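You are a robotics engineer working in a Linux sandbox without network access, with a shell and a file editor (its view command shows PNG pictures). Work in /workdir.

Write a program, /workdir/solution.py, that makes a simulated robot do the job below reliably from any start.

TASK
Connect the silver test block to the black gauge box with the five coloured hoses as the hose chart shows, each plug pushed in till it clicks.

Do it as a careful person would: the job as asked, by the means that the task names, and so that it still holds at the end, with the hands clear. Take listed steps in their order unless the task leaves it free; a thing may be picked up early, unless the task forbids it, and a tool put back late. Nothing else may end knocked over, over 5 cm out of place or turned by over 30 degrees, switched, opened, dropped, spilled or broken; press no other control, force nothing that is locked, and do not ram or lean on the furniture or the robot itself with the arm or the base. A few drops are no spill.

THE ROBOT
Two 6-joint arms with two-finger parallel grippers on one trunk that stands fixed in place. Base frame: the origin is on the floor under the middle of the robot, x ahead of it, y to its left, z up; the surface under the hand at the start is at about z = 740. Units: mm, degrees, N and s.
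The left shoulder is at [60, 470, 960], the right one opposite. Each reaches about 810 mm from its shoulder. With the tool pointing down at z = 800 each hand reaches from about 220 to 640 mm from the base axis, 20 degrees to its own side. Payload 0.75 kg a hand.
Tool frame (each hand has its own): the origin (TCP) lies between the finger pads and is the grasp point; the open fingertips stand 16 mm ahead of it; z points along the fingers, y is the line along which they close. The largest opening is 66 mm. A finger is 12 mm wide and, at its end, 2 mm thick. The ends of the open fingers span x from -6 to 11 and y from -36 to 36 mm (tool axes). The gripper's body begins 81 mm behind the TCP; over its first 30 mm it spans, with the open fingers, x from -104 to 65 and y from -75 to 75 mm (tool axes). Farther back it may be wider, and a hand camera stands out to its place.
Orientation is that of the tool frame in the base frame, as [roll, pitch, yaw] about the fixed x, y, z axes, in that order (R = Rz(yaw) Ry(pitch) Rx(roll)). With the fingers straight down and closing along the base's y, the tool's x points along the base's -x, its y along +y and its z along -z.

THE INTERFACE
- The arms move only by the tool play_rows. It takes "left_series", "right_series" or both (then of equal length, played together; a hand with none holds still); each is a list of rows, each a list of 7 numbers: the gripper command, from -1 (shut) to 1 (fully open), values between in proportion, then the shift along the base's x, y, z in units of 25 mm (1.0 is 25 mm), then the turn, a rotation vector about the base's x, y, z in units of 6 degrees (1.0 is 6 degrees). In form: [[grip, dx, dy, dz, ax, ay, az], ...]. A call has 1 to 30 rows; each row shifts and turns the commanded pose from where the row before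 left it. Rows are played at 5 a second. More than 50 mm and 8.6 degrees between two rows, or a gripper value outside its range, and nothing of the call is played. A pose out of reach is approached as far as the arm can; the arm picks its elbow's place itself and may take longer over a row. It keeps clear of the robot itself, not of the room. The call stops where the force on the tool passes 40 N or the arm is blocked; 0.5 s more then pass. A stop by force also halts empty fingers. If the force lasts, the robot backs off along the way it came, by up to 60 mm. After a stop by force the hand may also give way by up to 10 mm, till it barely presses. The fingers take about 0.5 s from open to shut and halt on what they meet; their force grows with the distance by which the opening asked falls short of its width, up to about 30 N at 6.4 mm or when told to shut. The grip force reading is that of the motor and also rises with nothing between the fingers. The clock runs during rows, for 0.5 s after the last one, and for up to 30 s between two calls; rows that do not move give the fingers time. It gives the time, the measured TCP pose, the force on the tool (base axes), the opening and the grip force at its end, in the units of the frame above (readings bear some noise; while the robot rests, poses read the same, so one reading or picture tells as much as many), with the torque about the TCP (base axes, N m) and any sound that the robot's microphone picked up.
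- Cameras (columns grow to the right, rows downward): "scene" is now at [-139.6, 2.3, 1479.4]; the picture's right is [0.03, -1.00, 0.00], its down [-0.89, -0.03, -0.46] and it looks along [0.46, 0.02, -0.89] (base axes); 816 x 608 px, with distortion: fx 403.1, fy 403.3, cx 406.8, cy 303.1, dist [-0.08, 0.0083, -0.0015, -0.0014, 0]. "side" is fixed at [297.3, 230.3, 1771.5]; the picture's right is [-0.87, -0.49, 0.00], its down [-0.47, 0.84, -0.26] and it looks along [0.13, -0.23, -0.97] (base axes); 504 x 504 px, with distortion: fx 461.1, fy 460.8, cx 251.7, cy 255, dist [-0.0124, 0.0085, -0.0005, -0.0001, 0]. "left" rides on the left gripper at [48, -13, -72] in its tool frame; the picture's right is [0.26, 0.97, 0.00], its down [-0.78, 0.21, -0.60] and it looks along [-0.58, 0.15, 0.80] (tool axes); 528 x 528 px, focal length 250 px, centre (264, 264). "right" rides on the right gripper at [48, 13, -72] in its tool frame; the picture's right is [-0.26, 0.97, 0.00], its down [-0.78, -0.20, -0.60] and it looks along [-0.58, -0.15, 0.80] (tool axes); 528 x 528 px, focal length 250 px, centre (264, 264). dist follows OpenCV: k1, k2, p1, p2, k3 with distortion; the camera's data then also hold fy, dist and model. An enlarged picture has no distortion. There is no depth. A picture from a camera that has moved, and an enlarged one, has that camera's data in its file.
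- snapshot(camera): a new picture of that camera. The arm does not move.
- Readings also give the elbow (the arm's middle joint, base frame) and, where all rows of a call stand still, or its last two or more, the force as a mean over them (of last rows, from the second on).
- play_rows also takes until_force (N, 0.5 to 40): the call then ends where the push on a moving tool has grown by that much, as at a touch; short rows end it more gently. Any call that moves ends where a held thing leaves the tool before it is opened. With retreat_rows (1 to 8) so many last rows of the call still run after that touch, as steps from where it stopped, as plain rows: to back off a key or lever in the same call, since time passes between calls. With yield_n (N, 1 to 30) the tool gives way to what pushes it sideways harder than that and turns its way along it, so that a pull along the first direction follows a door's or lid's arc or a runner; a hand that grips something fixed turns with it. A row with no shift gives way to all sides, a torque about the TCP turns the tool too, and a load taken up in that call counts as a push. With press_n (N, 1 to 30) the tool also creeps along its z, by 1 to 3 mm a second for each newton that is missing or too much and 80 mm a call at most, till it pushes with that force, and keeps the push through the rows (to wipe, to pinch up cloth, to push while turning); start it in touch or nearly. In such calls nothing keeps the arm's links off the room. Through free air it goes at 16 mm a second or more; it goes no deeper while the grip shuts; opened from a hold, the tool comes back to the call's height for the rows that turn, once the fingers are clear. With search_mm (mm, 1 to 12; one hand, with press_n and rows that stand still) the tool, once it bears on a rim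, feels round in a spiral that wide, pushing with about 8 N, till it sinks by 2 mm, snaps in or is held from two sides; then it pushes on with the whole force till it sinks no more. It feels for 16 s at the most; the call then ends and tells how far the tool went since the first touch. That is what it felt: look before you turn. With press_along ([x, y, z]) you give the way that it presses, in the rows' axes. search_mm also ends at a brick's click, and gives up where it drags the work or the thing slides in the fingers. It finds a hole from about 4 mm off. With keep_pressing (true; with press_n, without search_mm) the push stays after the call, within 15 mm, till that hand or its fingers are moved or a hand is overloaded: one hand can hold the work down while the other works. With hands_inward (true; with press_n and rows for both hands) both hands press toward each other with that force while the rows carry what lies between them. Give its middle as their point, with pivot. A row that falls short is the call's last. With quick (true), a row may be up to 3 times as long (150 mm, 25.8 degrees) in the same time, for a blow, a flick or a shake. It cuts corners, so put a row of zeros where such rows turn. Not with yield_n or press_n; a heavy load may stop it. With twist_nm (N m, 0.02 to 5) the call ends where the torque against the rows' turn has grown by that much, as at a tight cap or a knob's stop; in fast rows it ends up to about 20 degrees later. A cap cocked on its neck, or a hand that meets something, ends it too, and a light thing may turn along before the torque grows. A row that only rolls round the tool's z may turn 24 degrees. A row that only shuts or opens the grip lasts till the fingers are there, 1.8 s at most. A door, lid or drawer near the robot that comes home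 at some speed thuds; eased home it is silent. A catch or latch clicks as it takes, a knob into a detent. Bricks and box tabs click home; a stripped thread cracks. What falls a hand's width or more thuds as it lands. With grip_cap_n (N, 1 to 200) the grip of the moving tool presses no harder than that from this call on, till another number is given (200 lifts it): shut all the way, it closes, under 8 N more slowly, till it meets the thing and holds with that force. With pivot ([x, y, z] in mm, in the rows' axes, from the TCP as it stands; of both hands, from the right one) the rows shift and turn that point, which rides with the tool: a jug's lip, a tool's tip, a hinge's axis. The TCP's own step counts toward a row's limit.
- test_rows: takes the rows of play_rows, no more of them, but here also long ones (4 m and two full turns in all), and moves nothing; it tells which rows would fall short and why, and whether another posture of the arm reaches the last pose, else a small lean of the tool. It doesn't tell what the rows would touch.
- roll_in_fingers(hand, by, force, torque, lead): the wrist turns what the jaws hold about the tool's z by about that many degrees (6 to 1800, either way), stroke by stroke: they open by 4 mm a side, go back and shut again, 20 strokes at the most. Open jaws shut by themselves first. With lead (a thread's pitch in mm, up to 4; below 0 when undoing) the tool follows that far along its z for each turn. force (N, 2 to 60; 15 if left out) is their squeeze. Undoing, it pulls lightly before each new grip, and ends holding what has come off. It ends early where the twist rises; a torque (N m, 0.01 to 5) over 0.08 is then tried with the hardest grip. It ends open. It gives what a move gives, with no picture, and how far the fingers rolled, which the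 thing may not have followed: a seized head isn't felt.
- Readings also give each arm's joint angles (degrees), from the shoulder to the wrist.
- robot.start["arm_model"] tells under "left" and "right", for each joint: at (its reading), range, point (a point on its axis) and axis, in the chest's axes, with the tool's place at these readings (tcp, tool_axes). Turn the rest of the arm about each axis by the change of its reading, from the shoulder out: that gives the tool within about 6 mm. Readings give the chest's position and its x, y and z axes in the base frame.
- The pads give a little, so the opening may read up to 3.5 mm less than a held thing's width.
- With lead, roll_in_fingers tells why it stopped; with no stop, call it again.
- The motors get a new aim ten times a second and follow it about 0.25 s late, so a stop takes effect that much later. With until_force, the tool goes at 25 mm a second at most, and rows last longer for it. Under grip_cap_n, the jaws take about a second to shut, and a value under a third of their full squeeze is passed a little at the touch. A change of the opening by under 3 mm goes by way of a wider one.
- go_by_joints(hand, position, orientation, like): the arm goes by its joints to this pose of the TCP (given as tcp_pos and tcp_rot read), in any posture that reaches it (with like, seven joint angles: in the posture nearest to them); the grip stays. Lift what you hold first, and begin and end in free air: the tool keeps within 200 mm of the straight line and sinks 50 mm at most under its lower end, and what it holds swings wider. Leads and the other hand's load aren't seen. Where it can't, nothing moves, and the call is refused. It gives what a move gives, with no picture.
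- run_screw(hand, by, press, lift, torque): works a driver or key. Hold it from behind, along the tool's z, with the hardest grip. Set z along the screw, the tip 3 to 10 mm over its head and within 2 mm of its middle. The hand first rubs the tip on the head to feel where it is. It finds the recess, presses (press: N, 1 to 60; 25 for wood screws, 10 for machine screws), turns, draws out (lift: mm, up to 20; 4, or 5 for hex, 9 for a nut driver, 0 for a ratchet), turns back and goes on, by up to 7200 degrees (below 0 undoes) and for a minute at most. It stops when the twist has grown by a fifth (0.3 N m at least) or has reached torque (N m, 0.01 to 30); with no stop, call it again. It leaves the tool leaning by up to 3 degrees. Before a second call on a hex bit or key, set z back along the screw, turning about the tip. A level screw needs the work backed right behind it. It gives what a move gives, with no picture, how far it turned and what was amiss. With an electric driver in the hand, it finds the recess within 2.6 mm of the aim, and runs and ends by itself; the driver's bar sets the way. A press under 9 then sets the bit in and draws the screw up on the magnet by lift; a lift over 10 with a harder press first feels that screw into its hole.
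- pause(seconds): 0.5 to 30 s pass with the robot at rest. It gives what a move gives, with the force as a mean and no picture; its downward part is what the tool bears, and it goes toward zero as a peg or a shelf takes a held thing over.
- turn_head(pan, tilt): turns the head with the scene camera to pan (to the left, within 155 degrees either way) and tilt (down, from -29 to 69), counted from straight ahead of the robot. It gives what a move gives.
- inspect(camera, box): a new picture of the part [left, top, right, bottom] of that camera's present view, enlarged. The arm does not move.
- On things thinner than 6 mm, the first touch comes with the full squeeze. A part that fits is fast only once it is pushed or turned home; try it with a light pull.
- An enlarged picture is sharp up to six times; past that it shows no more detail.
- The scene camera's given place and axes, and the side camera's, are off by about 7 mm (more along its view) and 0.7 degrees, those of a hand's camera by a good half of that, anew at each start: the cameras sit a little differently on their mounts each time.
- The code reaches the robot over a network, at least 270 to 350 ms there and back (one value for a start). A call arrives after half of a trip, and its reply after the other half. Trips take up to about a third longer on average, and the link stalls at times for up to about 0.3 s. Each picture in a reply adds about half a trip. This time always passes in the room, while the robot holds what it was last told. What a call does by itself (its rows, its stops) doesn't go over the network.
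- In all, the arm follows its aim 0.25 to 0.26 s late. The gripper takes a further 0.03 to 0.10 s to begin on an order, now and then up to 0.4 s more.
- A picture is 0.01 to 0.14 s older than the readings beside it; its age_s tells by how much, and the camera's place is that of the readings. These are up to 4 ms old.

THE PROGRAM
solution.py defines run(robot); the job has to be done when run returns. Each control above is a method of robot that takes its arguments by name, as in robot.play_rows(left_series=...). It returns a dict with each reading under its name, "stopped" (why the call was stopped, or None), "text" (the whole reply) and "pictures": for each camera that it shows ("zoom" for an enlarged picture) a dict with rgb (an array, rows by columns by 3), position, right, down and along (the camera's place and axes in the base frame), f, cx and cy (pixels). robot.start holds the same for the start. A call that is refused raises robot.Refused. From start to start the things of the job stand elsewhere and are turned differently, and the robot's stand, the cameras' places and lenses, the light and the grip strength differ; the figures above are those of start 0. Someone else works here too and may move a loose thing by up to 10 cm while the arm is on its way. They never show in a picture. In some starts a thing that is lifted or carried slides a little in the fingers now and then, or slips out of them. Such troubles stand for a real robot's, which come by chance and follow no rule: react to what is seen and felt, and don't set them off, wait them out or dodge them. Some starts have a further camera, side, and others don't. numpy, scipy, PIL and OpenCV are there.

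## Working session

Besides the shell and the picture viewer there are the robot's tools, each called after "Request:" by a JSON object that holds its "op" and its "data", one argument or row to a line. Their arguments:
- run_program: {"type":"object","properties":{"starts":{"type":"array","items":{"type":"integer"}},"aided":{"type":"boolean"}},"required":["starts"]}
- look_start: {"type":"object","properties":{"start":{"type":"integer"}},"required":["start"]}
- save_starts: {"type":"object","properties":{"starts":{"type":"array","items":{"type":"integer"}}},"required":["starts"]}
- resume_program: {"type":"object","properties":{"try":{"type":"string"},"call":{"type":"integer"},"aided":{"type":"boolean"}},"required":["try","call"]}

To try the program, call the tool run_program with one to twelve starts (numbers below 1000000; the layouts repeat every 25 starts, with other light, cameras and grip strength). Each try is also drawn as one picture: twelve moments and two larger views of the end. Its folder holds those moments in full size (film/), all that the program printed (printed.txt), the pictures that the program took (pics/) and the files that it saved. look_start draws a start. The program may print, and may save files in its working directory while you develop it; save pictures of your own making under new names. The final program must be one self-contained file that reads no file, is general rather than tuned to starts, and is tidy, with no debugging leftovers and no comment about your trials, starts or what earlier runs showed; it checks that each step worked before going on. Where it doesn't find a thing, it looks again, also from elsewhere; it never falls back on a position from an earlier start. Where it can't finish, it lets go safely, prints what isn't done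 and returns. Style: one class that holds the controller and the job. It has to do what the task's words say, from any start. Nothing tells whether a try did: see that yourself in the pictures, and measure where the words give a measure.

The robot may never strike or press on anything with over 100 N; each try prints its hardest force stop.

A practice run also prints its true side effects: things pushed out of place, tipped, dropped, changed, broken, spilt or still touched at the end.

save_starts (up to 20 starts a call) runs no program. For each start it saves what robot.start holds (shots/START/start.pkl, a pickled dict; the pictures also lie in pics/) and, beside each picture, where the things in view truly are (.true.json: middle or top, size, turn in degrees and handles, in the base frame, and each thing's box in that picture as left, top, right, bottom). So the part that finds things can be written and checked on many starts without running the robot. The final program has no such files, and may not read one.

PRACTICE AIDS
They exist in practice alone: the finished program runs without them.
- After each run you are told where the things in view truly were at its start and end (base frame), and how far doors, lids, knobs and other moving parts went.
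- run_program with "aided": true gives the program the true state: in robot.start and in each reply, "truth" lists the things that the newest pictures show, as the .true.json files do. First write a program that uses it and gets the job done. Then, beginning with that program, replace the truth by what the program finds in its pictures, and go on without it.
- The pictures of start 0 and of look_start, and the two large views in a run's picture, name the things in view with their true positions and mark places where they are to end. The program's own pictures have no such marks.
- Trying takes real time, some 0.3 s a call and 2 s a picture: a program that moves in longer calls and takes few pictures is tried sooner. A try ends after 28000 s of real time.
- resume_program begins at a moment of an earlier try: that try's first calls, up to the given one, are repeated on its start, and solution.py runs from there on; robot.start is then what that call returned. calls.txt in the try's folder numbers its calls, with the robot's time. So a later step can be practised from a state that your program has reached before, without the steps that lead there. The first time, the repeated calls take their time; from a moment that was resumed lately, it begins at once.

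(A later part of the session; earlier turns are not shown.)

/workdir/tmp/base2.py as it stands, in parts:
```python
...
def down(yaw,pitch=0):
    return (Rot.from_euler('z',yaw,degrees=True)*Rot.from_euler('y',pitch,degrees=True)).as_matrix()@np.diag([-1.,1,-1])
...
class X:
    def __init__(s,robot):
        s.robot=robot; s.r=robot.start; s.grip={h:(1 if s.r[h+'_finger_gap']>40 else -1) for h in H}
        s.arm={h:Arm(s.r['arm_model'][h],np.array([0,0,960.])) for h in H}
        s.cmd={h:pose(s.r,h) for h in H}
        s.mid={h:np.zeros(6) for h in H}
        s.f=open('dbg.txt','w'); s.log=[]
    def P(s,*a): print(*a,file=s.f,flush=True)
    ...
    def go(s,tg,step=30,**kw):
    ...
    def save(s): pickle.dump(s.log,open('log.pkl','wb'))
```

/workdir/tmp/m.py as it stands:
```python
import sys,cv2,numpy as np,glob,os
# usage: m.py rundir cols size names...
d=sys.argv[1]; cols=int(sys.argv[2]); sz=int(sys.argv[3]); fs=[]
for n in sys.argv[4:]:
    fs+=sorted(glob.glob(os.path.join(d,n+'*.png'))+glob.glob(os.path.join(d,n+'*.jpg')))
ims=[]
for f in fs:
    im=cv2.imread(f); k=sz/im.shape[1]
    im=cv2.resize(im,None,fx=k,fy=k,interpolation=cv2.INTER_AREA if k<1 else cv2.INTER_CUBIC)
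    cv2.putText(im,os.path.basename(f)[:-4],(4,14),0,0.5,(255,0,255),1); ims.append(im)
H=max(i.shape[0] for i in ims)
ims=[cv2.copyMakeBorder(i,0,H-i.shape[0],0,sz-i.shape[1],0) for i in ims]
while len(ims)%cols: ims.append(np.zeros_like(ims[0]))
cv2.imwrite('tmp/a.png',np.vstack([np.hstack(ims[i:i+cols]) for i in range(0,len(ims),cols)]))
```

View /workdir/tmp/a.png

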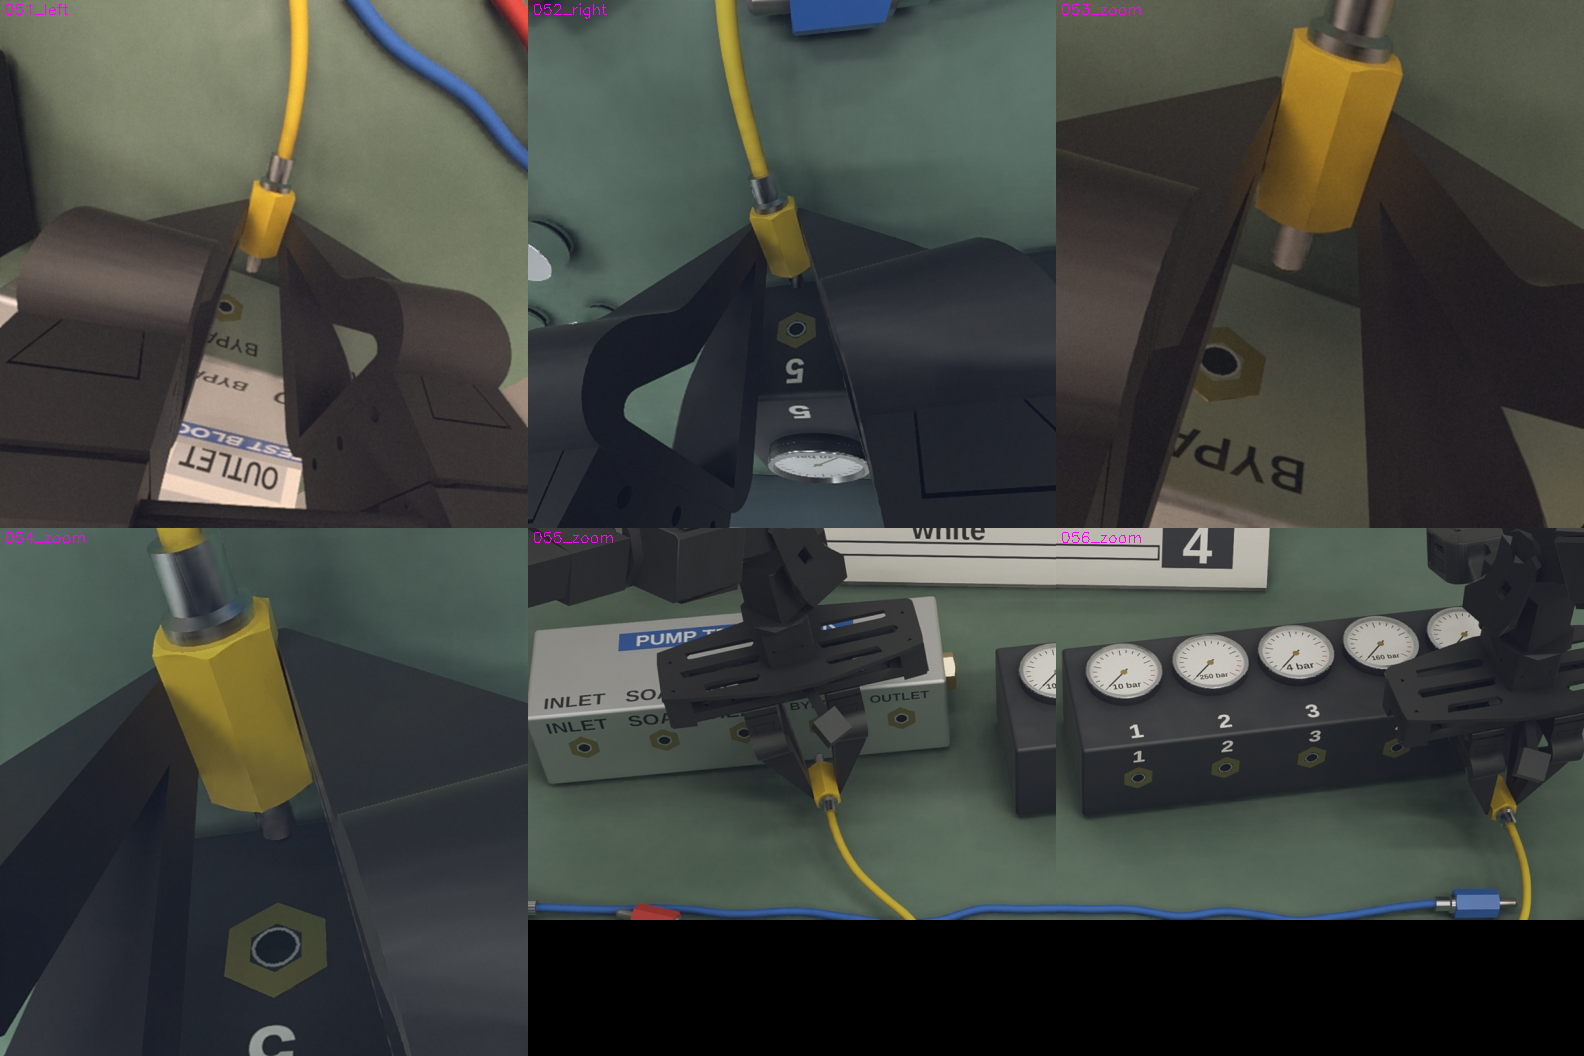

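```bash
cd /workdir; python3 - <<'E'
import pickle,numpy as np
L=pickle.load(open('runs/006_start0/log.pkl','rb'))
for l in L[-7:]:
    if l[0]=='pic':
        print(l[1],{k:(v if k!='rgb' else v.shape) for k,v in l[2].items()})
        t=l[4]
        print(type(t))
        if isinstance(t,dict):
            for k,v in t.items(): print('  ',k,str(v)[:900])
        else:
            for x in t or []: print('  ',str(x)[:600])
E
tail -45 runs/006_start0/solution.py; cat runs/006_start0/printed.txt | tail -40
```

```text
left {'position': array([443.4, 103.6, 854.3]), 'right': array([-0.3719,  0.9283, -0.0027]), 'down': array([0.7413, 0.2986, 0.6011]), 'along': array([ 0.5587,  0.2215, -0.7992]), 'f': 250.0, 'cx': 264.0, 'cy': 264.0, 'age_s': 0.03, 'rgb': (528, 528, 3)}
<class 'list'>
   {'name': 'blue test hose', 'centre': [412.0, 43.0, 743.0], 'corners': [[413.0, 293.0, 749.0], [413.0, -208.0, 749.0], [413.0, -208.0, 749.0], [413.0, 293.0, 749.0]], 'top_z': 749.0}
   {'name': 'blue test plug', 'centre': [413.0, 317.0, 749.0], 'size': [17.0, 15.0, 48.0], 'yaw': 179.0, 'tilt': 90, 'foot_top_z': [740.0, 757.0]}
   {'name': 'blue test plug', 'centre': [413.0, -232.0, 749.0], 'size': [17.0, 15.0, 48.0], 'yaw': 180.0, 'tilt': 90, 'foot_top_z': [740.0, 757.0]}
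   {'name': 'green test hose', 'centre': [271.0, -36.0, 743.0], 'corners': [[274.0, 214.0, 749.0], [268.0, -286.0, 749.0], [268.0, -286.0, 749.0], [274.0, 214.0, 749.0]], 'top_z': 749.0}
   {'name': 'green test plug', 'centre': [274.0, 238.0, 749.0], 'size': [17.0, 15.0, 48.0], 'yaw': 170.0, 'tilt': 90, 'foot_top_z': [740.0, 757.0]}
   {'name': 'green test plug', 'centre': [268.0, -310.0, 749.0], 'size': [17.0, 15.0, 48.0], 'yaw': 0.0, 'tilt': 90, 'foot_top_z': [740.0, 757.0]}
   {'name': 'red test hose', 'centre': [361.0, -46.0, 743.0], 'corners': [[397.0, 197.0, 749.0], [391.0, -289.0, 749.0], [391.0, -289.0, 749.0], [397.0, 197.0, 749.0]], 'top_z': 749.0}
   {'name': 'red test plug', 'centre': [403.0, 220.0, 749.0], 'size': [17.0, 15.0, 48.0], 'yaw': 131.0, 'tilt': 90, 'foot_top_z': [740.0, 757.0]}
   {'name': 'red test plug', 'centre': [398.0, -312.0, 749.0], 'size': [17.0, 15.0, 48.0], 'yaw': -165.0, 'tilt': 90, 'foot_top_z': [740.0, 757.0]}
   {'name': 'yellow test hose', 'centre': [379.0, -82.0, 755.0], 'corners': [[422.0, 97.0, 767.0], [376.0, -243.0, 757.0], [455.0, -255.0, 771.0], [463.0, 118.0, 775.0]], 'top_z': 775.0}
   {'name': 'yellow test plug', 'centre': [487.0, 123.0, 775.0], 'size': [17.0, 15.0, 48.0], 'yaw': -74.0, 'tilt': 90, 'foot_top_z': [766.0, 785.0]}
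   {'name': 'yellow test plug', 'centre': [478.0, -250.0, 770.0], 'size': [17.0, 15.0, 48.0], 'yaw': 69.0, 'tilt': 88, 'foot_top_z': [760.0, 780.0]}
   {'name': 'white test hose', 'centre': [327.0, 29.0, 743.0], 'corners': [[327.0, 280.0, 749.0], [329.0, -221.0, 749.0], [329.0, -221.0, 749.0], [327.0, 280.0, 749.0]], 'top_z': 749.0}
   {'name': 'white test plug', 'centre': [327.0, 304.0, 749.0], 'size': [17.0, 15.0, 48.0], 'yaw': 1.0, 'tilt': 90, 'foot_top_z': [740.0, 757.0]}
   {'name': 'white test plug', 'centre': [329.0, -245.0, 749.0], 'size': [17.0, 15.0, 48.0], 'yaw': 1.0, 'tilt': 90, 'foot_top_z': [740.0, 757.0]}
   {'name': 'silver test block', 'centre': [569.0, 182.0, 773.0], 'size': [276.0, 80.0, 66.0], 'yaw': -83.0, 'tilt': 0, 'foot_top_z': [740.0, 806.0]}
right {'position': array([ 428.1, -244.4,  853.7]), 'right': array([ 0.1177,  0.9931, -0.001 ]), 'down': array([ 0.7977, -0.0939,  0.5958]), 'along': array([ 0.5915, -0.0708, -0.8032]), 'f': 250.0, 'cx': 264.0, 'cy': 264.0, 'age_s': 0.03, 'rgb': (528, 528, 3)}
<class 'list'>
   {'name': 'blue test hose', 'centre': [412.0, 43.0, 743.0], 'corners': [[413.0, 293.0, 749.0], [413.0, -208.0, 749.0], [413.0, -208.0, 749.0], [413.0, 293.0, 749.0]], 'top_z': 749.0}
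   {'name': 'blue test plug', 'centre': [413.0, 317.0, 749.0], 'size': [17.0, 15.0, 48.0], 'yaw': 179.0, 'tilt': 90, 'foot_top_z': [740.0, 757.0]}
   {'name': 'blue test plug', 'centre': [413.0, -232.0, 749.0], 'size': [17.0, 15.0, 48.0], 'yaw': 180.0, 'tilt': 90, 'foot_top_z': [740.0, 757.0]}
   {'name': 'green test hose', 'centre': [271.0, -36.0, 743.0], 'corners': [[274.0, 214.0, 749.0], [268.0, -286.0, 749.0], [268.0, -286.0, 749.0], [274.0, 214.0, 749.0]], 'top_z': 749.0}
   {'name': 'green test plug', 'centre': [274.0, 238.0, 749.0], 'size': [17.0, 15.0, 48.0], 'yaw': 170.0, 'tilt': 90, 'foot_top_z': [740.0, 757.0]}
   {'name': 'green test plug', 'centre': [268.0, -310.0, 749.0], 'size': [17.0, 15.0, 48.0], 'yaw': 0.0, 'tilt': 90, 'foot_top_z': [740.0, 757.0]}
   {'name': 'red test hose', 'centre': [361.0, -46.0, 743.0], 'corners': [[397.0, 197.0, 749.0], [391.0, -289.0, 749.0], [391.0, -289.0, 749.0], [397.0, 197.0, 749.0]], 'top_z': 749.0}
   {'name': 'red test plug', 'centre': [403.0, 220.0, 749.0], 'size': [17.0, 15.0, 48.0], 'yaw': 131.0, 'tilt': 90, 'foot_top_z': [740.0, 757.0]}
   {'name': 'red test plug', 'centre': [398.0, -312.0, 749.0], 'size': [17.0, 15.0, 48.0], 'yaw': -165.0, 'tilt': 90, 'foot_top_z': [740.0, 757.0]}
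   {'name': 'yellow test hose', 'centre': [379.0, -82.0, 755.0], 'corners': [[422.0, 97.0, 767.0], [376.0, -243.0, 757.0], [455.0, -255.0, 771.0], [463.0, 118.0, 775.0]], 'top_z': 775.0}
   {'name': 'yellow test plug', 'centre': [487.0, 123.0, 775.0], 'size': [17.0, 15.0, 48.0], 'yaw': -74.0, 'tilt': 90, 'foot_top_z': [766.0, 785.0]}
   {'name': 'yellow test plug', 'centre': [478.0, -250.0, 770.0], 'size': [17.0, 15.0, 48.0], 'yaw': 69.0, 'tilt': 88, 'foot_top_z': [760.0, 780.0]}
   {'name': 'white test hose', 'centre': [327.0, 29.0, 743.0], 'corners': [[327.0, 280.0, 749.0], [329.0, -221.0, 749.0], [329.0, -221.0, 749.0], [327.0, 280.0, 749.0]], 'top_z': 749.0}
   {'name': 'white test plug', 'centre': [327.0, 304.0, 749.0], 'size': [17.0, 15.0, 48.0], 'yaw': 1.0, 'tilt': 90, 'foot_top_z': [740.0, 757.0]}
   {'name': 'white test plug', 'centre': [329.0, -245.0, 749.0], 'size': [17.0, 15.0, 48.0], 'yaw': 1.0, 'tilt': 90, 'foot_top_z': [740.0, 757.0]}
   {'name': 'silver test block', 'centre': [569.0, 182.0, 773.0], 'size': [276.0, 80.0, 66.0], 'yaw': -83.0, 'tilt': 0, 'foot_top_z': [740.0, 806.0]}
left {'position': array([443.4, 103.5, 854.3]), 'right': array([-0.3717,  0.9283, -0.0027]), 'down': array([0.7413, 0.2985, 0.6011]), 'along': array([ 0.5589,  0.2214, -0.7991]), 'f': 660.0, 'cx': 264.0, 'cy': 248.2, 'age_s': 0.025, 'rgb': (528, 528, 3)}
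<class 'list'>
   {'name': 'blue test hose', 'centre': [412.0, 43.0, 743.0], 'corners': [[413.0, 293.0, 749.0], [413.0, -208.0, 749.0], [413.0, -208.0, 749.0], [413.0, 293.0, 749.0]], 'top_z': 749.0}
   {'name': 'blue test plug', 'centre': [413.0, 317.0, 749.0], 'size': [17.0, 15.0, 48.0], 'yaw': 179.0, 'tilt': 90, 'foot_top_z': [740.0, 757.0]}
   {'name': 'blue test plug', 'centre': [413.0, -232.0, 749.0], 'size': [17.0, 15.0, 48.0], 'yaw': 180.0, 'tilt': 90, 'foot_top_z': [740.0, 757.0]}
   {'name': 'green test hose', 'centre': [271.0, -36.0, 743.0], 'corners': [[274.0, 214.0, 749.0], [268.0, -286.0, 749.0], [268.0, -286.0, 749.0], [274.0, 214.0, 749.0]], 'top_z': 749.0}
   {'name': 'green test plug', 'centre': [274.0, 238.0, 749.0], 'size': [17.0, 15.0, 48.0], 'yaw': 170.0, 'tilt': 90, 'foot_top_z': [740.0, 757.0]}
   {'name': 'green test plug', 'centre': [268.0, -310.0, 749.0], 'size': [17.0, 15.0, 48.0], 'yaw': 0.0, 'tilt': 90, 'foot_top_z': [740.0, 757.0]}
   {'name': 'red test hose', 'centre': [361.0, -46.0, 743.0], 'corners': [[397.0, 197.0, 749.0], [391.0, -289.0, 749.0], [391.0, -289.0, 749.0], [397.0, 197.0, 749.0]], 'top_z': 749.0}
   {'name': 'red test plug', 'centre': [403.0, 220.0, 749.0], 'size': [17.0, 15.0, 48.0], 'yaw': 131.0, 'tilt': 90, 'foot_top_z': [740.0, 757.0]}
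   {'name': 'red test plug', 'centre': [398.0, -312.0, 749.0], 'size': [17.0, 15.0, 48.0], 'yaw': -165.0, 'tilt': 90, 'foot_top_z': [740.0, 757.0]}
   {'name': 'yellow test hose', 'centre': [379.0, -82.0, 755.0], 'corners': [[422.0, 97.0, 767.0], [376.0, -243.0, 757.0], [455.0, -255.0, 771.0], [463.0, 118.0, 775.0]], 'top_z': 775.0}
   {'name': 'yellow test plug', 'centre': [487.0, 123.0, 775.0], 'size': [17.0, 15.0, 48.0], 'yaw': -74.0, 'tilt': 90, 'foot_top_z': [766.0, 785.0]}
   {'name': 'yellow test plug', 'centre': [478.0, -250.0, 770.0], 'size': [17.0, 15.0, 48.0], 'yaw': 69.0, 'tilt': 88, 'foot_top_z': [760.0, 780.0]}
   {'name': 'white test hose', 'centre': [327.0, 29.0, 743.0], 'corners': [[327.0, 280.0, 749.0], [329.0, -221.0, 749.0], [329.0, -221.0, 749.0], [327.0, 280.0, 749.0]], 'top_z': 749.0}
   {'name': 'white test plug', 'centre': [327.0, 304.0, 749.0], 'size': [17.0, 15.0, 48.0], 'yaw': 1.0, 'tilt': 90, 'foot_top_z': [740.0, 757.0]}
   {'name': 'white test plug', 'centre': [329.0, -245.0, 749.0], 'size': [17.0, 15.0, 48.0], 'yaw': 1.0, 'tilt': 90, 'foot_top_z': [740.0, 757.0]}
   {'name': 'silver test block', 'centre': [569.0, 182.0, 773.0], 'size': [276.0, 80.0, 66.0], 'yaw': -83.0, 'tilt': 0, 'foot_top_z': [740.0, 806.0]}
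right {'position': array([ 428.1, -244.4,  853.9]), 'right': array([ 1.177e-01,  9.931e-01, -9.000e-04]), 'down': array([ 0.7976, -0.094 ,  0.5959]), 'along': array([ 0.5917, -0.0708, -0.8031]), 'f': 660.0, 'cx': 264.0, 'cy': 248.2, 'age_s': 0.031, 'rgb': (528, 528, 3)}
<class 'list'>
   {'name': 'blue test hose', 'centre': [412.0, 43.0, 743.0], 'corners': [[413.0, 293.0, 749.0], [413.0, -208.0, 749.0], [413.0, -208.0, 749.0], [413.0, 293.0, 749.0]], 'top_z': 749.0}
   {'name': 'blue test plug', 'centre': [413.0, 317.0, 749.0], 'size': [17.0, 15.0, 48.0], 'yaw': 179.0, 'tilt': 90, 'foot_top_z': [740.0, 757.0]}
   {'name': 'blue test plug', 'centre': [413.0, -232.0, 749.0], 'size': [17.0, 15.0, 48.0], 'yaw': 180.0, 'tilt': 90, 'foot_top_z': [740.0, 757.0]}
   {'name': 'green test hose', 'centre': [271.0, -36.0, 743.0], 'corners': [[274.0, 214.0, 749.0], [268.0, -286.0, 749.0], [268.0, -286.0, 749.0], [274.0, 214.0, 749.0]], 'top_z': 749.0}
   {'name': 'green test plug', 'centre': [274.0, 238.0, 749.0], 'size': [17.0, 15.0, 48.0], 'yaw': 170.0, 'tilt': 90, 'foot_top_z': [740.0, 757.0]}
   {'name': 'green test plug', 'centre': [268.0, -310.0, 749.0], 'size': [17.0, 15.0, 48.0], 'yaw': 0.0, 'tilt': 90, 'foot_top_z': [740.0, 757.0]}
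   {'name': 'red test hose', 'centre': [361.0, -46.0, 743.0], 'corners': [[397.0, 197.0, 749.0], [391.0, -289.0, 749.0], [391.0, -289.0, 749.0], [397.0, 197.0, 749.0]], 'top_z': 749.0}
   {'name': 'red test plug', 'centre': [403.0, 220.0, 749.0], 'size': [17.0, 15.0, 48.0], 'yaw': 133.0, 'tilt': 90, 'foot_top_z': [740.0, 757.0]}
   {'name': 'red test plug', 'centre': [398.0, -312.0, 749.0], 'size': [17.0, 15.0, 48.0], 'yaw': -165.0, 'tilt': 90, 'foot_top_z': [740.0, 757.0]}
   {'name': 'yellow test hose', 'centre': [379.0, -82.0, 756.0], 'corners': [[422.0, 97.0, 767.0], [376.0, -243.0, 758.0], [455.0, -255.0, 771.0], [463.0, 117.0, 775.0]], 'top_z': 775.0}
   {'name': 'yellow test plug', 'centre': [487.0, 123.0, 775.0], 'size': [17.0, 15.0, 48.0], 'yaw': -74.0, 'tilt': 90, 'foot_top_z': [766.0, 785.0]}
   {'name': 'yellow test plug', 'centre': [478.0, -250.0, 770.0], 'size': [17.0, 15.0, 48.0], 'yaw': 69.0, 'tilt': 88, 'foot_top_z': [760.0, 780.0]}
   {'name': 'white test hose', 'centre': [327.0, 29.0, 743.0], 'corners': [[327.0, 280.0, 749.0], [329.0, -221.0, 749.0], [329.0, -221.0, 749.0], [327.0, 280.0, 749.0]], 'top_z': 749.0}
   {'name': 'white test plug', 'centre': [327.0, 304.0, 749.0], 'size': [17.0, 15.0, 48.0], 'yaw': 1.0, 'tilt': 90, 'foot_top_z': [740.0, 757.0]}
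   {'name': 'white test plug', 'centre': [329.0, -245.0, 749.0], 'size': [17.0, 15.0, 48.0], 'yaw': 1.0, 'tilt': 90, 'foot_top_z': [740.0, 757.0]}
   {'name': 'silver test block', 'centre': [569.0, 182.0, 773.0], 'size': [276.0, 80.0, 66.0], 'yaw': -83.0, 'tilt': 0, 'foot_top_z': [740.0, 806.0]}
scene {'position': array([-1.2480e+02, -1.0000e-01,  1.4958e+03]), 'right': array([-0.0011, -1.    ,  0.    ]), 'down': array([-0.7668,  0.0008, -0.6419]), 'along': array([ 6.419e-01, -7.000e-04, -7.668e-01]), 'f': 2374.2, 'cx': 757.2, 'cy': 433.6, 'age_s': 0.042, 'rgb': (606, 816, 3)}
<class 'list'>
   {'name': 'blue test hose', 'centre': [412.0, 43.0, 743.0], 'corners': [[413.0, 293.0, 749.0], [413.0, -208.0, 749.0], [413.0, -208.0, 749.0], [413.0, 293.0, 749.0]], 'top_z': 749.0}
   {'name': 'blue test plug', 'centre': [413.0, 317.0, 749.0], 'size': [17.0, 15.0, 48.0], 'yaw': 179.0, 'tilt': 90, 'foot_top_z': [740.0, 757.0]}
   {'name': 'blue test plug', 'centre': [413.0, -232.0, 749.0], 'size': [17.0, 15.0, 48.0], 'yaw': 180.0, 'tilt': 90, 'foot_top_z': [740.0, 757.0]}
   {'name': 'green test hose', 'centre': [271.0, -36.0, 743.0], 'corners': [[274.0, 214.0, 749.0], [268.0, -286.0, 749.0], [268.0, -286.0, 749.0], [274.0, 214.0, 749.0]], 'top_z': 749.0}
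   {'name': 'green test plug', 'centre': [274.0, 238.0, 749.0], 'size': [17.0, 15.0, 48.0], 'yaw': 170.0, 'tilt': 90, 'foot_top_z': [740.0, 757.0]}
   {'name': 'green test plug', 'centre': [268.0, -310.0, 749.0], 'size': [17.0, 15.0, 48.0], 'yaw': 0.0, 'tilt': 90, 'foot_top_z': [740.0, 757.0]}
   {'name': 'red test hose', 'centre': [361.0, -46.0, 743.0], 'corners': [[397.0, 197.0, 749.0], [391.0, -289.0, 749.0], [391.0, -289.0, 749.0], [397.0, 197.0, 749.0]], 'top_z': 749.0}
   {'name': 'red test plug', 'centre': [403.0, 220.0, 749.0], 'size': [17.0, 15.0, 48.0], 'yaw': 133.0, 'tilt': 90, 'foot_top_z': [740.0, 757.0]}
   {'name': 'red test plug', 'centre': [398.0, -312.0, 749.0], 'size': [17.0, 15.0, 48.0], 'yaw': -165.0, 'tilt': 90, 'foot_top_z': [740.0, 757.0]}
   {'name': 'yellow test hose', 'centre': [379.0, -82.0, 756.0], 'corners': [[422.0, 97.0, 767.0], [376.0, -243.0, 758.0], [455.0, -255.0, 771.0], [463.0, 117.0, 775.0]], 'top_z': 775.0}
   {'name': 'yellow test plug', 'centre': [487.0, 123.0, 775.0], 'size': [17.0, 15.0, 48.0], 'yaw': -74.0, 'tilt': 90, 'foot_top_z': [766.0, 785.0]}
   {'name': 'yellow test plug', 'centre': [478.0, -250.0, 770.0], 'size': [17.0, 15.0, 48.0], 'yaw': 70.0, 'tilt': 88, 'foot_top_z': [760.0, 780.0]}
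   {'name': 'white test hose', 'centre': [327.0, 29.0, 743.0], 'corners': [[327.0, 280.0, 749.0], [329.0, -221.0, 749.0], [329.0, -221.0, 749.0], [327.0, 280.0, 749.0]], 'top_z': 749.0}
   {'name': 'white test plug', 'centre': [327.0, 304.0, 749.0], 'size': [17.0, 15.0, 48.0], 'yaw': 1.0, 'tilt': 90, 'foot_top_z': [740.0, 757.0]}
   {'name': 'white test plug', 'centre': [329.0, -245.0, 749.0], 'size': [17.0, 15.0, 48.0], 'yaw': 1.0, 'tilt': 90, 'foot_top_z': [740.0, 757.0]}
   {'name': 'silver test block', 'centre': [569.0, 182.0, 773.0], 'size': [276.0, 80.0, 66.0], 'yaw': -83.0, 'tilt': 0, 'foot_top_z': [740.0, 806.0]}
scene {'position': array([-1.2480e+02, -1.0000e-01,  1.4958e+03]), 'right': array([-0.0011, -1.    ,  0.    ]), 'down': array([-0.7668,  0.0008, -0.6419]), 'along': array([ 6.419e-01, -7.000e-04, -7.668e-01]), 'f': 2369.8, 'cx': 43.7, 'cy': 433.9, 'age_s': 0.051, 'rgb': (606, 816, 3)}
<class 'list'>
   {'name': 'blue test hose', 'centre': [412.0, 43.0, 743.0], 'corners': [[413.0, 293.0, 749.0], [413.0, -208.0, 749.0], [413.0, -208.0, 749.0], [413.0, 293.0, 749.0]], 'top_z': 749.0}
   {'name': 'blue test plug', 'centre': [413.0, 317.0, 749.0], 'size': [17.0, 15.0, 48.0], 'yaw': 179.0, 'tilt': 90, 'foot_top_z': [740.0, 757.0]}
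   {'name': 'blue test plug', 'centre': [413.0, -232.0, 749.0], 'size': [17.0, 15.0, 48.0], 'yaw': 180.0, 'tilt': 90, 'foot_top_z': [740.0, 757.0]}
   {'name': 'green test hose', 'centre': [271.0, -36.0, 743.0], 'corners': [[274.0, 214.0, 749.0], [268.0, -286.0, 749.0], [268.0, -286.0, 749.0], [274.0, 214.0, 749.0]], 'top_z': 749.0}
   {'name': 'green test plug', 'centre': [274.0, 238.0, 749.0], 'size': [17.0, 15.0, 48.0], 'yaw': 170.0, 'tilt': 90, 'foot_top_z': [740.0, 757.0]}
   {'name': 'green test plug', 'centre': [268.0, -310.0, 749.0], 'size': [17.0, 15.0, 48.0], 'yaw': 0.0, 'tilt': 90, 'foot_top_z': [740.0, 757.0]}
   {'name': 'red test hose', 'centre': [361.0, -46.0, 743.0], 'corners': [[397.0, 197.0, 749.0], [391.0, -289.0, 749.0], [391.0, -289.0, 749.0], [397.0, 197.0, 749.0]], 'top_z': 749.0}
   {'name': 'red test plug', 'centre': [403.0, 220.0, 749.0], 'size': [17.0, 15.0, 48.0], 'yaw': 133.0, 'tilt': 90, 'foot_top_z': [740.0, 757.0]}
   {'name': 'red test plug', 'centre': [398.0, -312.0, 749.0], 'size': [17.0, 15.0, 48.0], 'yaw': -165.0, 'tilt': 90, 'foot_top_z': [740.0, 757.0]}
   {'name': 'yellow test hose', 'centre': [379.0, -82.0, 756.0], 'corners': [[422.0, 97.0, 767.0], [376.0, -243.0, 758.0], [455.0, -255.0, 771.0], [463.0, 117.0, 775.0]], 'top_z': 775.0}
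   {'name': 'yellow test plug', 'centre': [487.0, 123.0, 775.0], 'size': [17.0, 15.0, 48.0], 'yaw': -74.0, 'tilt': 90, 'foot_top_z': [766.0, 785.0]}
   {'name': 'yellow test plug', 'centre': [478.0, -250.0, 770.0], 'size': [17.0, 15.0, 48.0], 'yaw': 70.0, 'tilt': 88, 'foot_top_z': [760.0, 780.0]}
   {'name': 'white test hose', 'centre': [327.0, 29.0, 743.0], 'corners': [[327.0, 280.0, 749.0], [329.0, -221.0, 749.0], [329.0, -221.0, 749.0], [327.0, 280.0, 749.0]], 'top_z': 749.0}
   {'name': 'white test plug', 'centre': [327.0, 304.0, 749.0], 'size': [17.0, 15.0, 48.0], 'yaw': 1.0, 'tilt': 90, 'foot_top_z': [740.0, 757.0]}
   {'name': 'white test plug', 'centre': [329.0, -245.0, 749.0], 'size': [17.0, 15.0, 48.0], 'yaw': 1.0, 'tilt': 90, 'foot_top_z': [740.0, 757.0]}
   {'name': 'silver test block', 'centre': [569.0, 182.0, 773.0], 'size': [276.0, 80.0, 66.0], 'yaw': -83.0, 'tilt': 0, 'foot_top_z': [740.0, 806.0]}
            dirs[h]=np.sign(z)
            rows[h+'_series']=[]
            for qq in path:
                pc,Rc,_=A.fk(qq)
                rows[h+'_series'].append([float(v) for v in (s.grip[h],*((pc-s.cmd[h][0])/25),*(Rot.from_matrix(Rc@s.cmd[h][1].T).as_rotvec(degrees=True)/6))])
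                s.cmd[h]=(pc,Rc)
            rows[h+'_series']+=[[s.grip[h],0,0,0,0,0,0]]
        s.r=s.robot.play_rows(**rows,**kw); s.show('go',tg)
        for h in tg:
            q=s.q(h); e=s.arm[h].ik(*s.cmd[h],q)-q
            moved=(abs(q-q0[h])>np.radians(0.12))
            s.mid[h]=np.where(moved,e-HALF*dirs[h],np.clip(s.mid[h],e-HALF,e+HALF))
            s.P('      err',h,np.array(tg[h][0])-pose(s.r,h)[0],'mid',np.degrees(s.mid[h]))
        return s.r
    def settle(s,tg,tol=1.0,tries=4,step=30):
        for i in range(tries):
            tg={h:t for h,t in tg.items() if i==0 or np.linalg.norm(np.array(t[0])-pose(s.r,h)[0])>tol}
            if not tg: break
            s.go(tg,step)
    def save(s): pickle.dump(s.log,open('log.pkl','wb'))
def run(robot):
    x=X(robot)
    x.go({'left':([330,420,980],down(45)),'right':([330,-420,980],down(-45))})
    robot.turn_head(pan=0,tilt=50)
    x.pic('scene');x.pic('scene',[280,230,416,332]);x.pic('scene',[400,230,536,332])
    x.pic('left');x.pic('right')
    x.grip={'left':0.1,'right':0.1}
    x.settle({'left':([458,235,820],down(90)),'right':([441,-313,820],down(-90))})
    x.pic('left');x.pic('right')
    x.settle({'left':([458,235,780],down(90)),'right':([441,-313,780],down(-90))})
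    x.pic('left');x.pic('right')
    x.pic('left',[164,120,364,320]);x.pic('right',[164,120,364,320])
    x.settle({'left':([458,235,760],down(90)),'right':([441,-313,760],down(-90))},step=10)
    x.pic('left');x.pic('right')
    x.gripper({'left':-1,'right':-1})
    x.pic('left');x.pic('right')
    x.go({'left':([458,235,800],down(90)),'right':([441,-313,800],down(-90))})
    x.pic('left',[164,170,364,370]);x.pic('right',[164,170,364,370])
    x.settle({'left':([450,125,800],down(7)),'right':([455,-254,800],down(8))})
    x.pic('left');x.pic('right');x.pic('scene')
    x.settle({'left':([490,123,782],down(7)),'right':([480,-250,782],down(8))})
    x.pic('left');x.pic('right')
    x.pic('left',[164,170,364,370]);x.pic('right',[164,170,364,370])
    x.pic('scene',[280,230,416,332]);x.pic('scene',[400,230,536,332])
    x.save()
```

```bash
cd /workdir; cat > tmp/t1.py <<'E'
def tr(r,name='yellow test plug'):
    return [(t['centre'],t['yaw'],t['tilt']) for t in r.get('truth') or [] if t['name']==name or 'block' in t['name'] or 'box' in t['name']]
def run(robot):
    f=open('dbg.txt','w')
    def show(tag,r,h):
        print(tag,r['t'],r['stopped'],r[h+'_tcp_pos'],r[h+'_tcp_rot'],r[h+'_ft_force'],r[h+'_finger_gap'],[l for l in r['text'].split('\n') if not l.startswith(('left','right','chest','head','t:'))],[k for k in r if not k.startswith(('left','right','chest','head'))],file=f,flush=True)
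    def pic(h):
        r=robot.inspect(camera=h,box=[164,170,364,370]); print('   ',tr(r),file=f,flush=True)
    for h,yaw in (('left',7),('right',8)):
        d=[float(np.cos(np.radians(yaw))),float(np.sin(np.radians(yaw))),0]
        r=robot.play_rows(**{h+'_series':[[-1,d[0]*.2,d[1]*.2,0,0,0,0]]*3}); show('fwd',r,h); pic(h)
        r=robot.play_rows(**{h+'_series':[[-1,0,0,0,0,0,0]]*10},press_n=15,press_along=d,search_mm=6); show('search',r,h); pic(h)
        r=robot.play_rows(**{h+'_series':[[-1,0,0,0,0,0,0]]*10},press_n=25,press_along=d); show('press',r,h); pic(h)
        r=robot.play_rows(**{h+'_series':[[-1,-d[0]*.1,-d[1]*.1,0,0,0,0]]*8},until_force=10); show('pull',r,h); pic(h)
    robot.inspect(camera='scene',box=[280,230,536,332])
E
(echo "import numpy as np"; cat tmp/t1.py) > solution.py
```

```text
(no output)
```

Request:
{"op": "resume_program", "data": {
  "try": "006_start0",
  "call": 43,
  "aided": true
}}

```text
start 0: the program ran to its end; ended at 84 s after 17 calls; force stops 2, the hardest at 40 N; side effects: th yellow hose a is still touched; th yellow hose b is still touched; picture: runs/009_start0/film.png
truly, at the start (base frame, mm): blue test hose middle [419.0, 43.0, 743.0]; blue test plug middle [413.0, 317.0, 749.0], turned 9.0 degrees; blue test plug middle [413.0, -231.0, 749.0], turned 169.0 degrees; green test hose middle [271.0, -36.0, 743.0]; green test plug middle [274.0, 238.0, 749.0], turned 170.0 degrees; green test plug middle [268.0, -310.0, 749.0], turned 0.0 degrees; red test hose middle [396.0, -43.0, 743.0]; red test plug middle [402.0, 232.0, 749.0], turned 162.0 degrees; red test plug middle [397.0, -317.0, 749.0], turned 173.0 degrees; yellow test hose middle [449.0, -39.0, 743.0]; yellow test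 plug middle [458.0, 235.0, 749.0], turned -1.0 degrees; yellow test plug middle [441.0, -313.0, 749.0], turned 1.0 degrees; white test hose middle [328.0, 29.0, 743.0]; white test plug middle [327.0, 304.0, 749.0], turned 171.0 degrees; white test plug middle [329.0, -244.0, 749.0], turned 1.0 degrees; black gauge box middle [551.0, -132.0, 776.0], turned -82.0 degrees
truly, at the end (base frame, mm): blue test hose middle [412.0, 43.0, 744.0]; blue test plug middle [418.0, 317.0, 748.0], turned -180.0 degrees; blue test plug middle [418.0, -231.0, 747.0], turned 2.0 degrees; green test hose middle [271.0, -36.0, 743.0]; green test plug middle [274.0, 238.0, 749.0], turned 170.0 degrees; green test plug middle [268.0, -310.0, 749.0], turned 0.0 degrees; red test hose middle [361.0, -46.0, 743.0]; red test plug middle [403.0, 220.0, 749.0], turned 162.0 degrees; red test plug middle [398.0, -312.0, 749.0], turned -166.0 degrees; yellow test hose middle [412.0, -73.0, 753.0]; yellow test plug middle [506.0, 124.0, 764.0], turned -148.0 degrees; yellow test plug middle [537.0, -236.0, 779.0], turned 171.0 degrees; white test hose middle [327.0, 29.0, 743.0]; white test plug middle [327.0, 304.0, 749.0], turned 1.0 degrees; white test plug middle [329.0, -245.0, 749.0], turned 1.0 degrees; silver test block middle [572.0, 180.0, 773.0], turned -82.0 degrees
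```

```bash
cd /workdir; cat runs/009_start0/dbg.txt | cut -c1-700;  python3 tmp/m.py runs/009_start0/pics 4 400 "*zoom"
```

```text
fwd 54.8 None [503.2, 122.8, 782.8] [-180.0, 0.3, -173.3] [-13.0, 9.9, 1.2] 13.9 [] ['stopped', 'text', 't', 'truth', 'pictures']
    [([500.0, 123.0, 776.0], -74.0, 90), ([478.0, -250.0, 770.0], 69.0, 88), ([569.0, 182.0, 773.0], -83.0, 0)]
search 58.9 stopped in row 10 (left hand): the force on the tool passed its limit at 40 N (the readings are from after the stop); the commanded pose is now the measured one [518.2, 121.8, 783.0] [178.9, -1.2, -174.8] [12.0, -10.2, 5.2] 13.9 ['the left tool went since the first touch: [0.9, -0.4, 0.0]', 'stops so far: 1, the hardest at 40 N', 'stopped in row 10 (left hand): the force on the tool passed its limit at 40 N (the readings are from after the stop); the commanded pose is now the measured one'] ['stopped', 'text', 't', 'the left tool went since the first touch', 'stops so far', 'stopped in row 10 (left hand)', 'truth', 'pictures']
    [([514.0, 122.0, 776.0], -96.0, 89), ([478.0, -250.0, 771.0], 69.0, 88), ([570.0, 181.0, 773.0], -83.0, 0)]
press 61.1 stopped in row 4 (left hand): the force on the tool passed its limit at 40 N (the readings are from after the stop); the commanded pose is now the measured one [522.4, 120.5, 783.4] [178.1, -2.2, -175.4] [15.2, -11.1, 4.3] 13.9 ['stops so far: 2, the hardest at 40 N', 'stopped in row 4 (left hand): the force on the tool passed its limit at 40 N (the readings are from after the stop); the commanded pose is now the measured one'] ['stopped', 'text', 't', 'stops so far', 'stopped in row 4 (left hand)', 'truth', 'pictures']
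    [([518.0, 121.0, 777.0], -126.0, 87), ([478.0, -250.0, 771.0], 69.0, 88), ([572.0, 180.0, 773.0], -82.0, 0)]
pull 63.6 stopped in row 5 (left hand): the force on the tool changed by as much as was asked; the commanded pose now lies on the row's line, as far along as the tool got [509.4, 124.0, 769.0] [177.0, -3.3, -175.5] [-8.3, 5.9, 0.6] 13.9 ['stops so far: 2, the hardest at 40 N', "stopped in row 5 (left hand): the force on the tool changed by as much as was asked; the commanded pose now lies on the row's line, as far along as the tool got"] ['stopped', 'text', 't', 'stops so far', 'stopped in row 5 (left hand)', 'truth', 'pictures']
    [([505.0, 125.0, 762.0], -149.0, 86), ([478.0, -250.0, 771.0], 69.0, 88), ([572.0, 180.0, 773.0], -82.0, 0)]
fwd 65.7 None [492.6, -246.5, 786.0] [179.9, 0.1, -172.0] [-9.3, -4.2, 1.0] 13.9 ['stops so far: 2, the hardest at 40 N'] ['stopped', 'text', 't', 'stops so far', 'truth', 'pictures']
    [([505.0, 124.0, 763.0], -148.0, 86), ([493.0, -247.0, 775.0], 74.0, 88), ([572.0, 180.0, 773.0], -82.0, 0)]
search 77.4 stopped in row 10 (right hand): it sank and bears again, or is held from two sides; the commanded pose is now the measured one [514.9, -240.6, 788.7] [-179.7, -2.6, -172.4] [5.2, 2.9, 0.3] 13.9 ['the right tool went since the first touch: [16.8, 4.1, 5.1]', 'stops so far: 2, the hardest at 40 N', 'stopped in row 10 (right hand): it sank and bears again, or is held from two sides; the commanded pose is now the measured one'] ['stopped', 'text', 't', 'the right tool went since the first touch', 'stops so far', 'stopped in row 10 (right hand)', 'truth', 'pictures']
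    [([507.0, 124.0, 765.0], -147.0, 86), ([514.0, -241.0, 778.0], 91.0, 89), ([572.0, 180.0, 773.0], -82.0, 0)]
press 80.8 None [540.3, -234.5, 789.2] [-179.6, -4.2, -171.7] [-29.8, -12.6, 7.1] 13.9 ['stops so far: 2, the hardest at 40 N'] ['stopped', 'text', 't', 'stops so far', 'truth', 'pictures']
    [([506.0, 124.0, 765.0], -147.0, 86), ([537.0, -236.0, 780.0], 171.0, 99), ([572.0, 180.0, 773.0], -82.0, 0)]
pull 82.8 stopped in row 3 (right hand): the force on the tool changed by as much as was asked; the commanded pose now lies on the row's line, as far along as the tool got [539.6, -235.4, 788.7] [-179.6, -4.1, -171.7] [-9.7, -4.9, -1.9] 13.9 ['stops so far: 2, the hardest at 40 N', "stopped in row 3 (right hand): the force on the tool changed by as much as was asked; the commanded pose now lies on the row's line, as far along as the tool got"] ['stopped', 'text', 't', 'stops so far', 'stopped in row 3 (right hand)', 'truth', 'pictures']
    [([506.0, 124.0, 764.0], -147.0, 86), ([537.0, -236.0, 779.0], 171.0, 99), ([572.0, 180.0, 773.0], -82.0, 0)]
```

View /workdir/tmp/a.png

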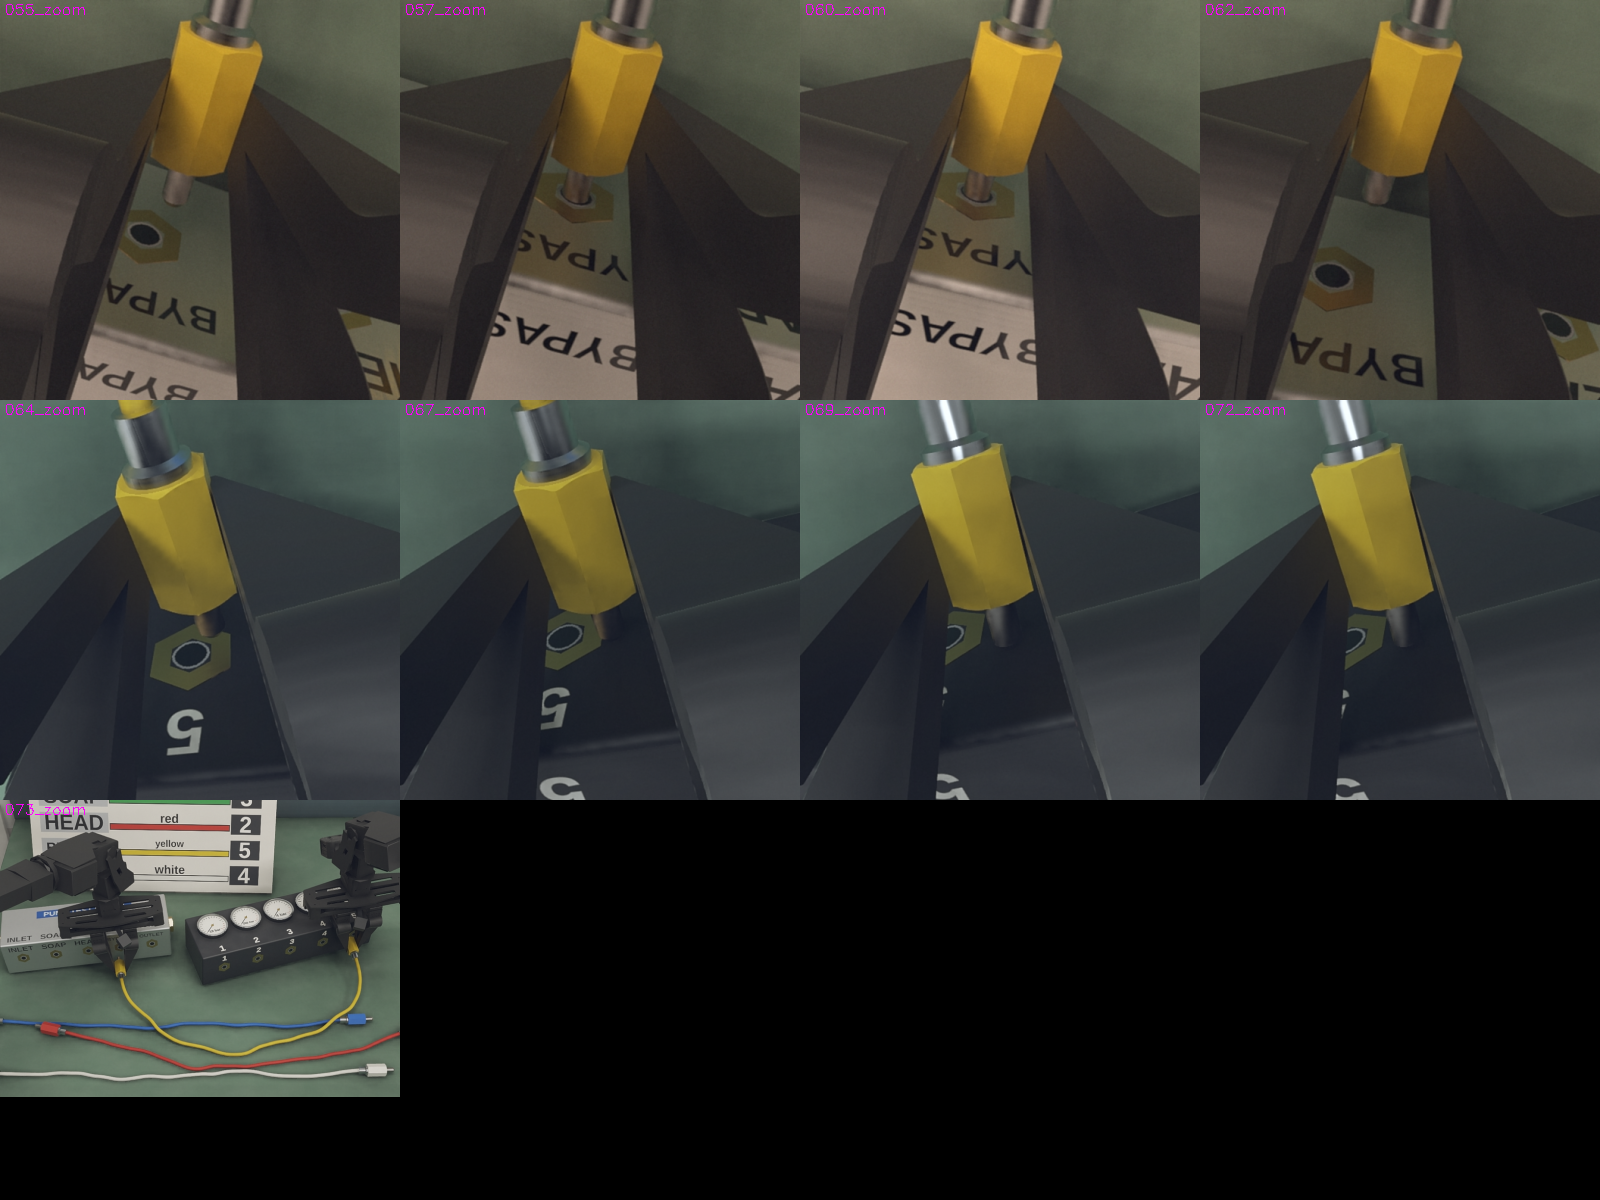

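```bash
cd /workdir
python3 - <<'E'
import pickle,numpy as np
L=pickle.load(open('runs/006_start0/log.pkl','rb'))
l=[l for l in L if l[0]=='go'][-1]
open('tmp/cmd.py','w').write('CMD='+repr({h:(v[0].tolist(),v[1].tolist()) for h,v in l[1].items()})+'\n')
s=pickle.load(open('shots/0/start.pkl','rb'))
open('tmp/cmd.py','a').write('MODEL='+repr({h:{k:np.array(v).tolist() for k,v in s['arm_model'][h].items()} for h in('left','right')})+'\n')
E
cat > tmp/t2.py <<'E'
def tr(r,name='yellow test plug'):
    return [(t['centre'],t['tilt']) for t in r.get('truth') or [] if t['name']==name or 'block' in t['name'] or 'box' in t['name']]
def run(robot):
    print('arm_model' in robot.start)
    robot.start['arm_model']=MODEL
    x=X(robot)
    x.cmd={h:(np.array(v[0]),np.array(v[1])) for h,v in CMD.items()}
    x.mid={'left':np.radians([0.14,0.47,-2.67,-0.23,2.06,-0.11]),'right':np.radians([0.3,-0.25,-1.06,-0.8,0.69,0.89])}
    def pic(h,box=[190,200,322,332]):
        x.pic(h,box); x.P('      TRUTH',tr({'truth':x.log[-1][4]}))
    pic('left',[220,150,308,238]);pic('left',[210,210,298,298]);pic('right',[210,150,298,238]);pic('right',[220,260,308,348])
    d=np.array([np.cos(np.radians(7)),np.sin(np.radians(7)),0])
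    p=np.array([490,122.3,780.3])
    for s in (10,16,20,23,26,29,32,35,38):
        x.go({'left':(p+d*s,down(7))},step=2); pic('left')
    x.save()
E
cat tmp/base2.py tmp/cmd.py tmp/t2.py > solution.py
```

```text
(no output)
```

Request:
{"op": "resume_program", "data": {
  "try": "006_start0",
  "call": 43,
  "aided": true
}}

```text
start 0: the program ran to its end; ended at 78 s after 22 calls; force stops 1, the hardest at 40 N; side effects: th yellow hose a is still touched; th yellow hose b is still touched; th block is still touched; picture: runs/010_start0/film.png
truly, at the start (base frame, mm): blue test hose middle [419.0, 43.0, 743.0]; blue test plug middle [413.0, 317.0, 749.0], turned 9.0 degrees; blue test plug middle [413.0, -231.0, 749.0], turned 169.0 degrees; green test hose middle [271.0, -36.0, 743.0]; green test plug middle [274.0, 238.0, 749.0], turned 170.0 degrees; green test plug middle [268.0, -310.0, 749.0], turned 0.0 degrees; red test hose middle [396.0, -43.0, 743.0]; red test plug middle [402.0, 232.0, 749.0], turned 162.0 degrees; red test plug middle [397.0, -317.0, 749.0], turned 173.0 degrees; yellow test hose middle [449.0, -39.0, 743.0]; yellow test plug middle [458.0, 235.0, 749.0], turned -1.0 degrees; yellow test plug middle [441.0, -313.0, 749.0], turned 1.0 degrees; white test hose middle [328.0, 29.0, 743.0]; white test plug middle [327.0, 304.0, 749.0], turned 171.0 degrees; white test plug middle [329.0, -244.0, 749.0], turned 1.0 degrees; black gauge box middle [551.0, -132.0, 776.0], turned -82.0 degrees
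truly, at the end (base frame, mm): blue test hose middle [412.0, 43.0, 743.0]; blue test plug middle [413.0, 317.0, 749.0], turned 179.0 degrees; blue test plug middle [413.0, -232.0, 749.0], turned 180.0 degrees; green test hose middle [271.0, -36.0, 743.0]; green test plug middle [274.0, 238.0, 749.0], turned 170.0 degrees; green test plug middle [268.0, -310.0, 749.0], turned 0.0 degrees; red test hose middle [361.0, -46.0, 743.0]; red test plug middle [403.0, 220.0, 749.0], turned 162.0 degrees; red test plug middle [398.0, -312.0, 749.0], turned -172.0 degrees; yellow test hose middle [391.0, -74.0, 755.0]; yellow test plug middle [513.0, 122.0, 776.0], turned -78.0 degrees; yellow test plug middle [478.0, -250.0, 773.0], turned 71.0 degrees; white test hose middle [327.0, 29.0, 743.0]; white test plug middle [327.0, 304.0, 749.0], turned 1.0 degrees; white test plug middle [329.0, -245.0, 749.0], turned 1.0 degrees; silver test block middle [569.0, 181.0, 773.0], turned -83.0 degrees
True
```

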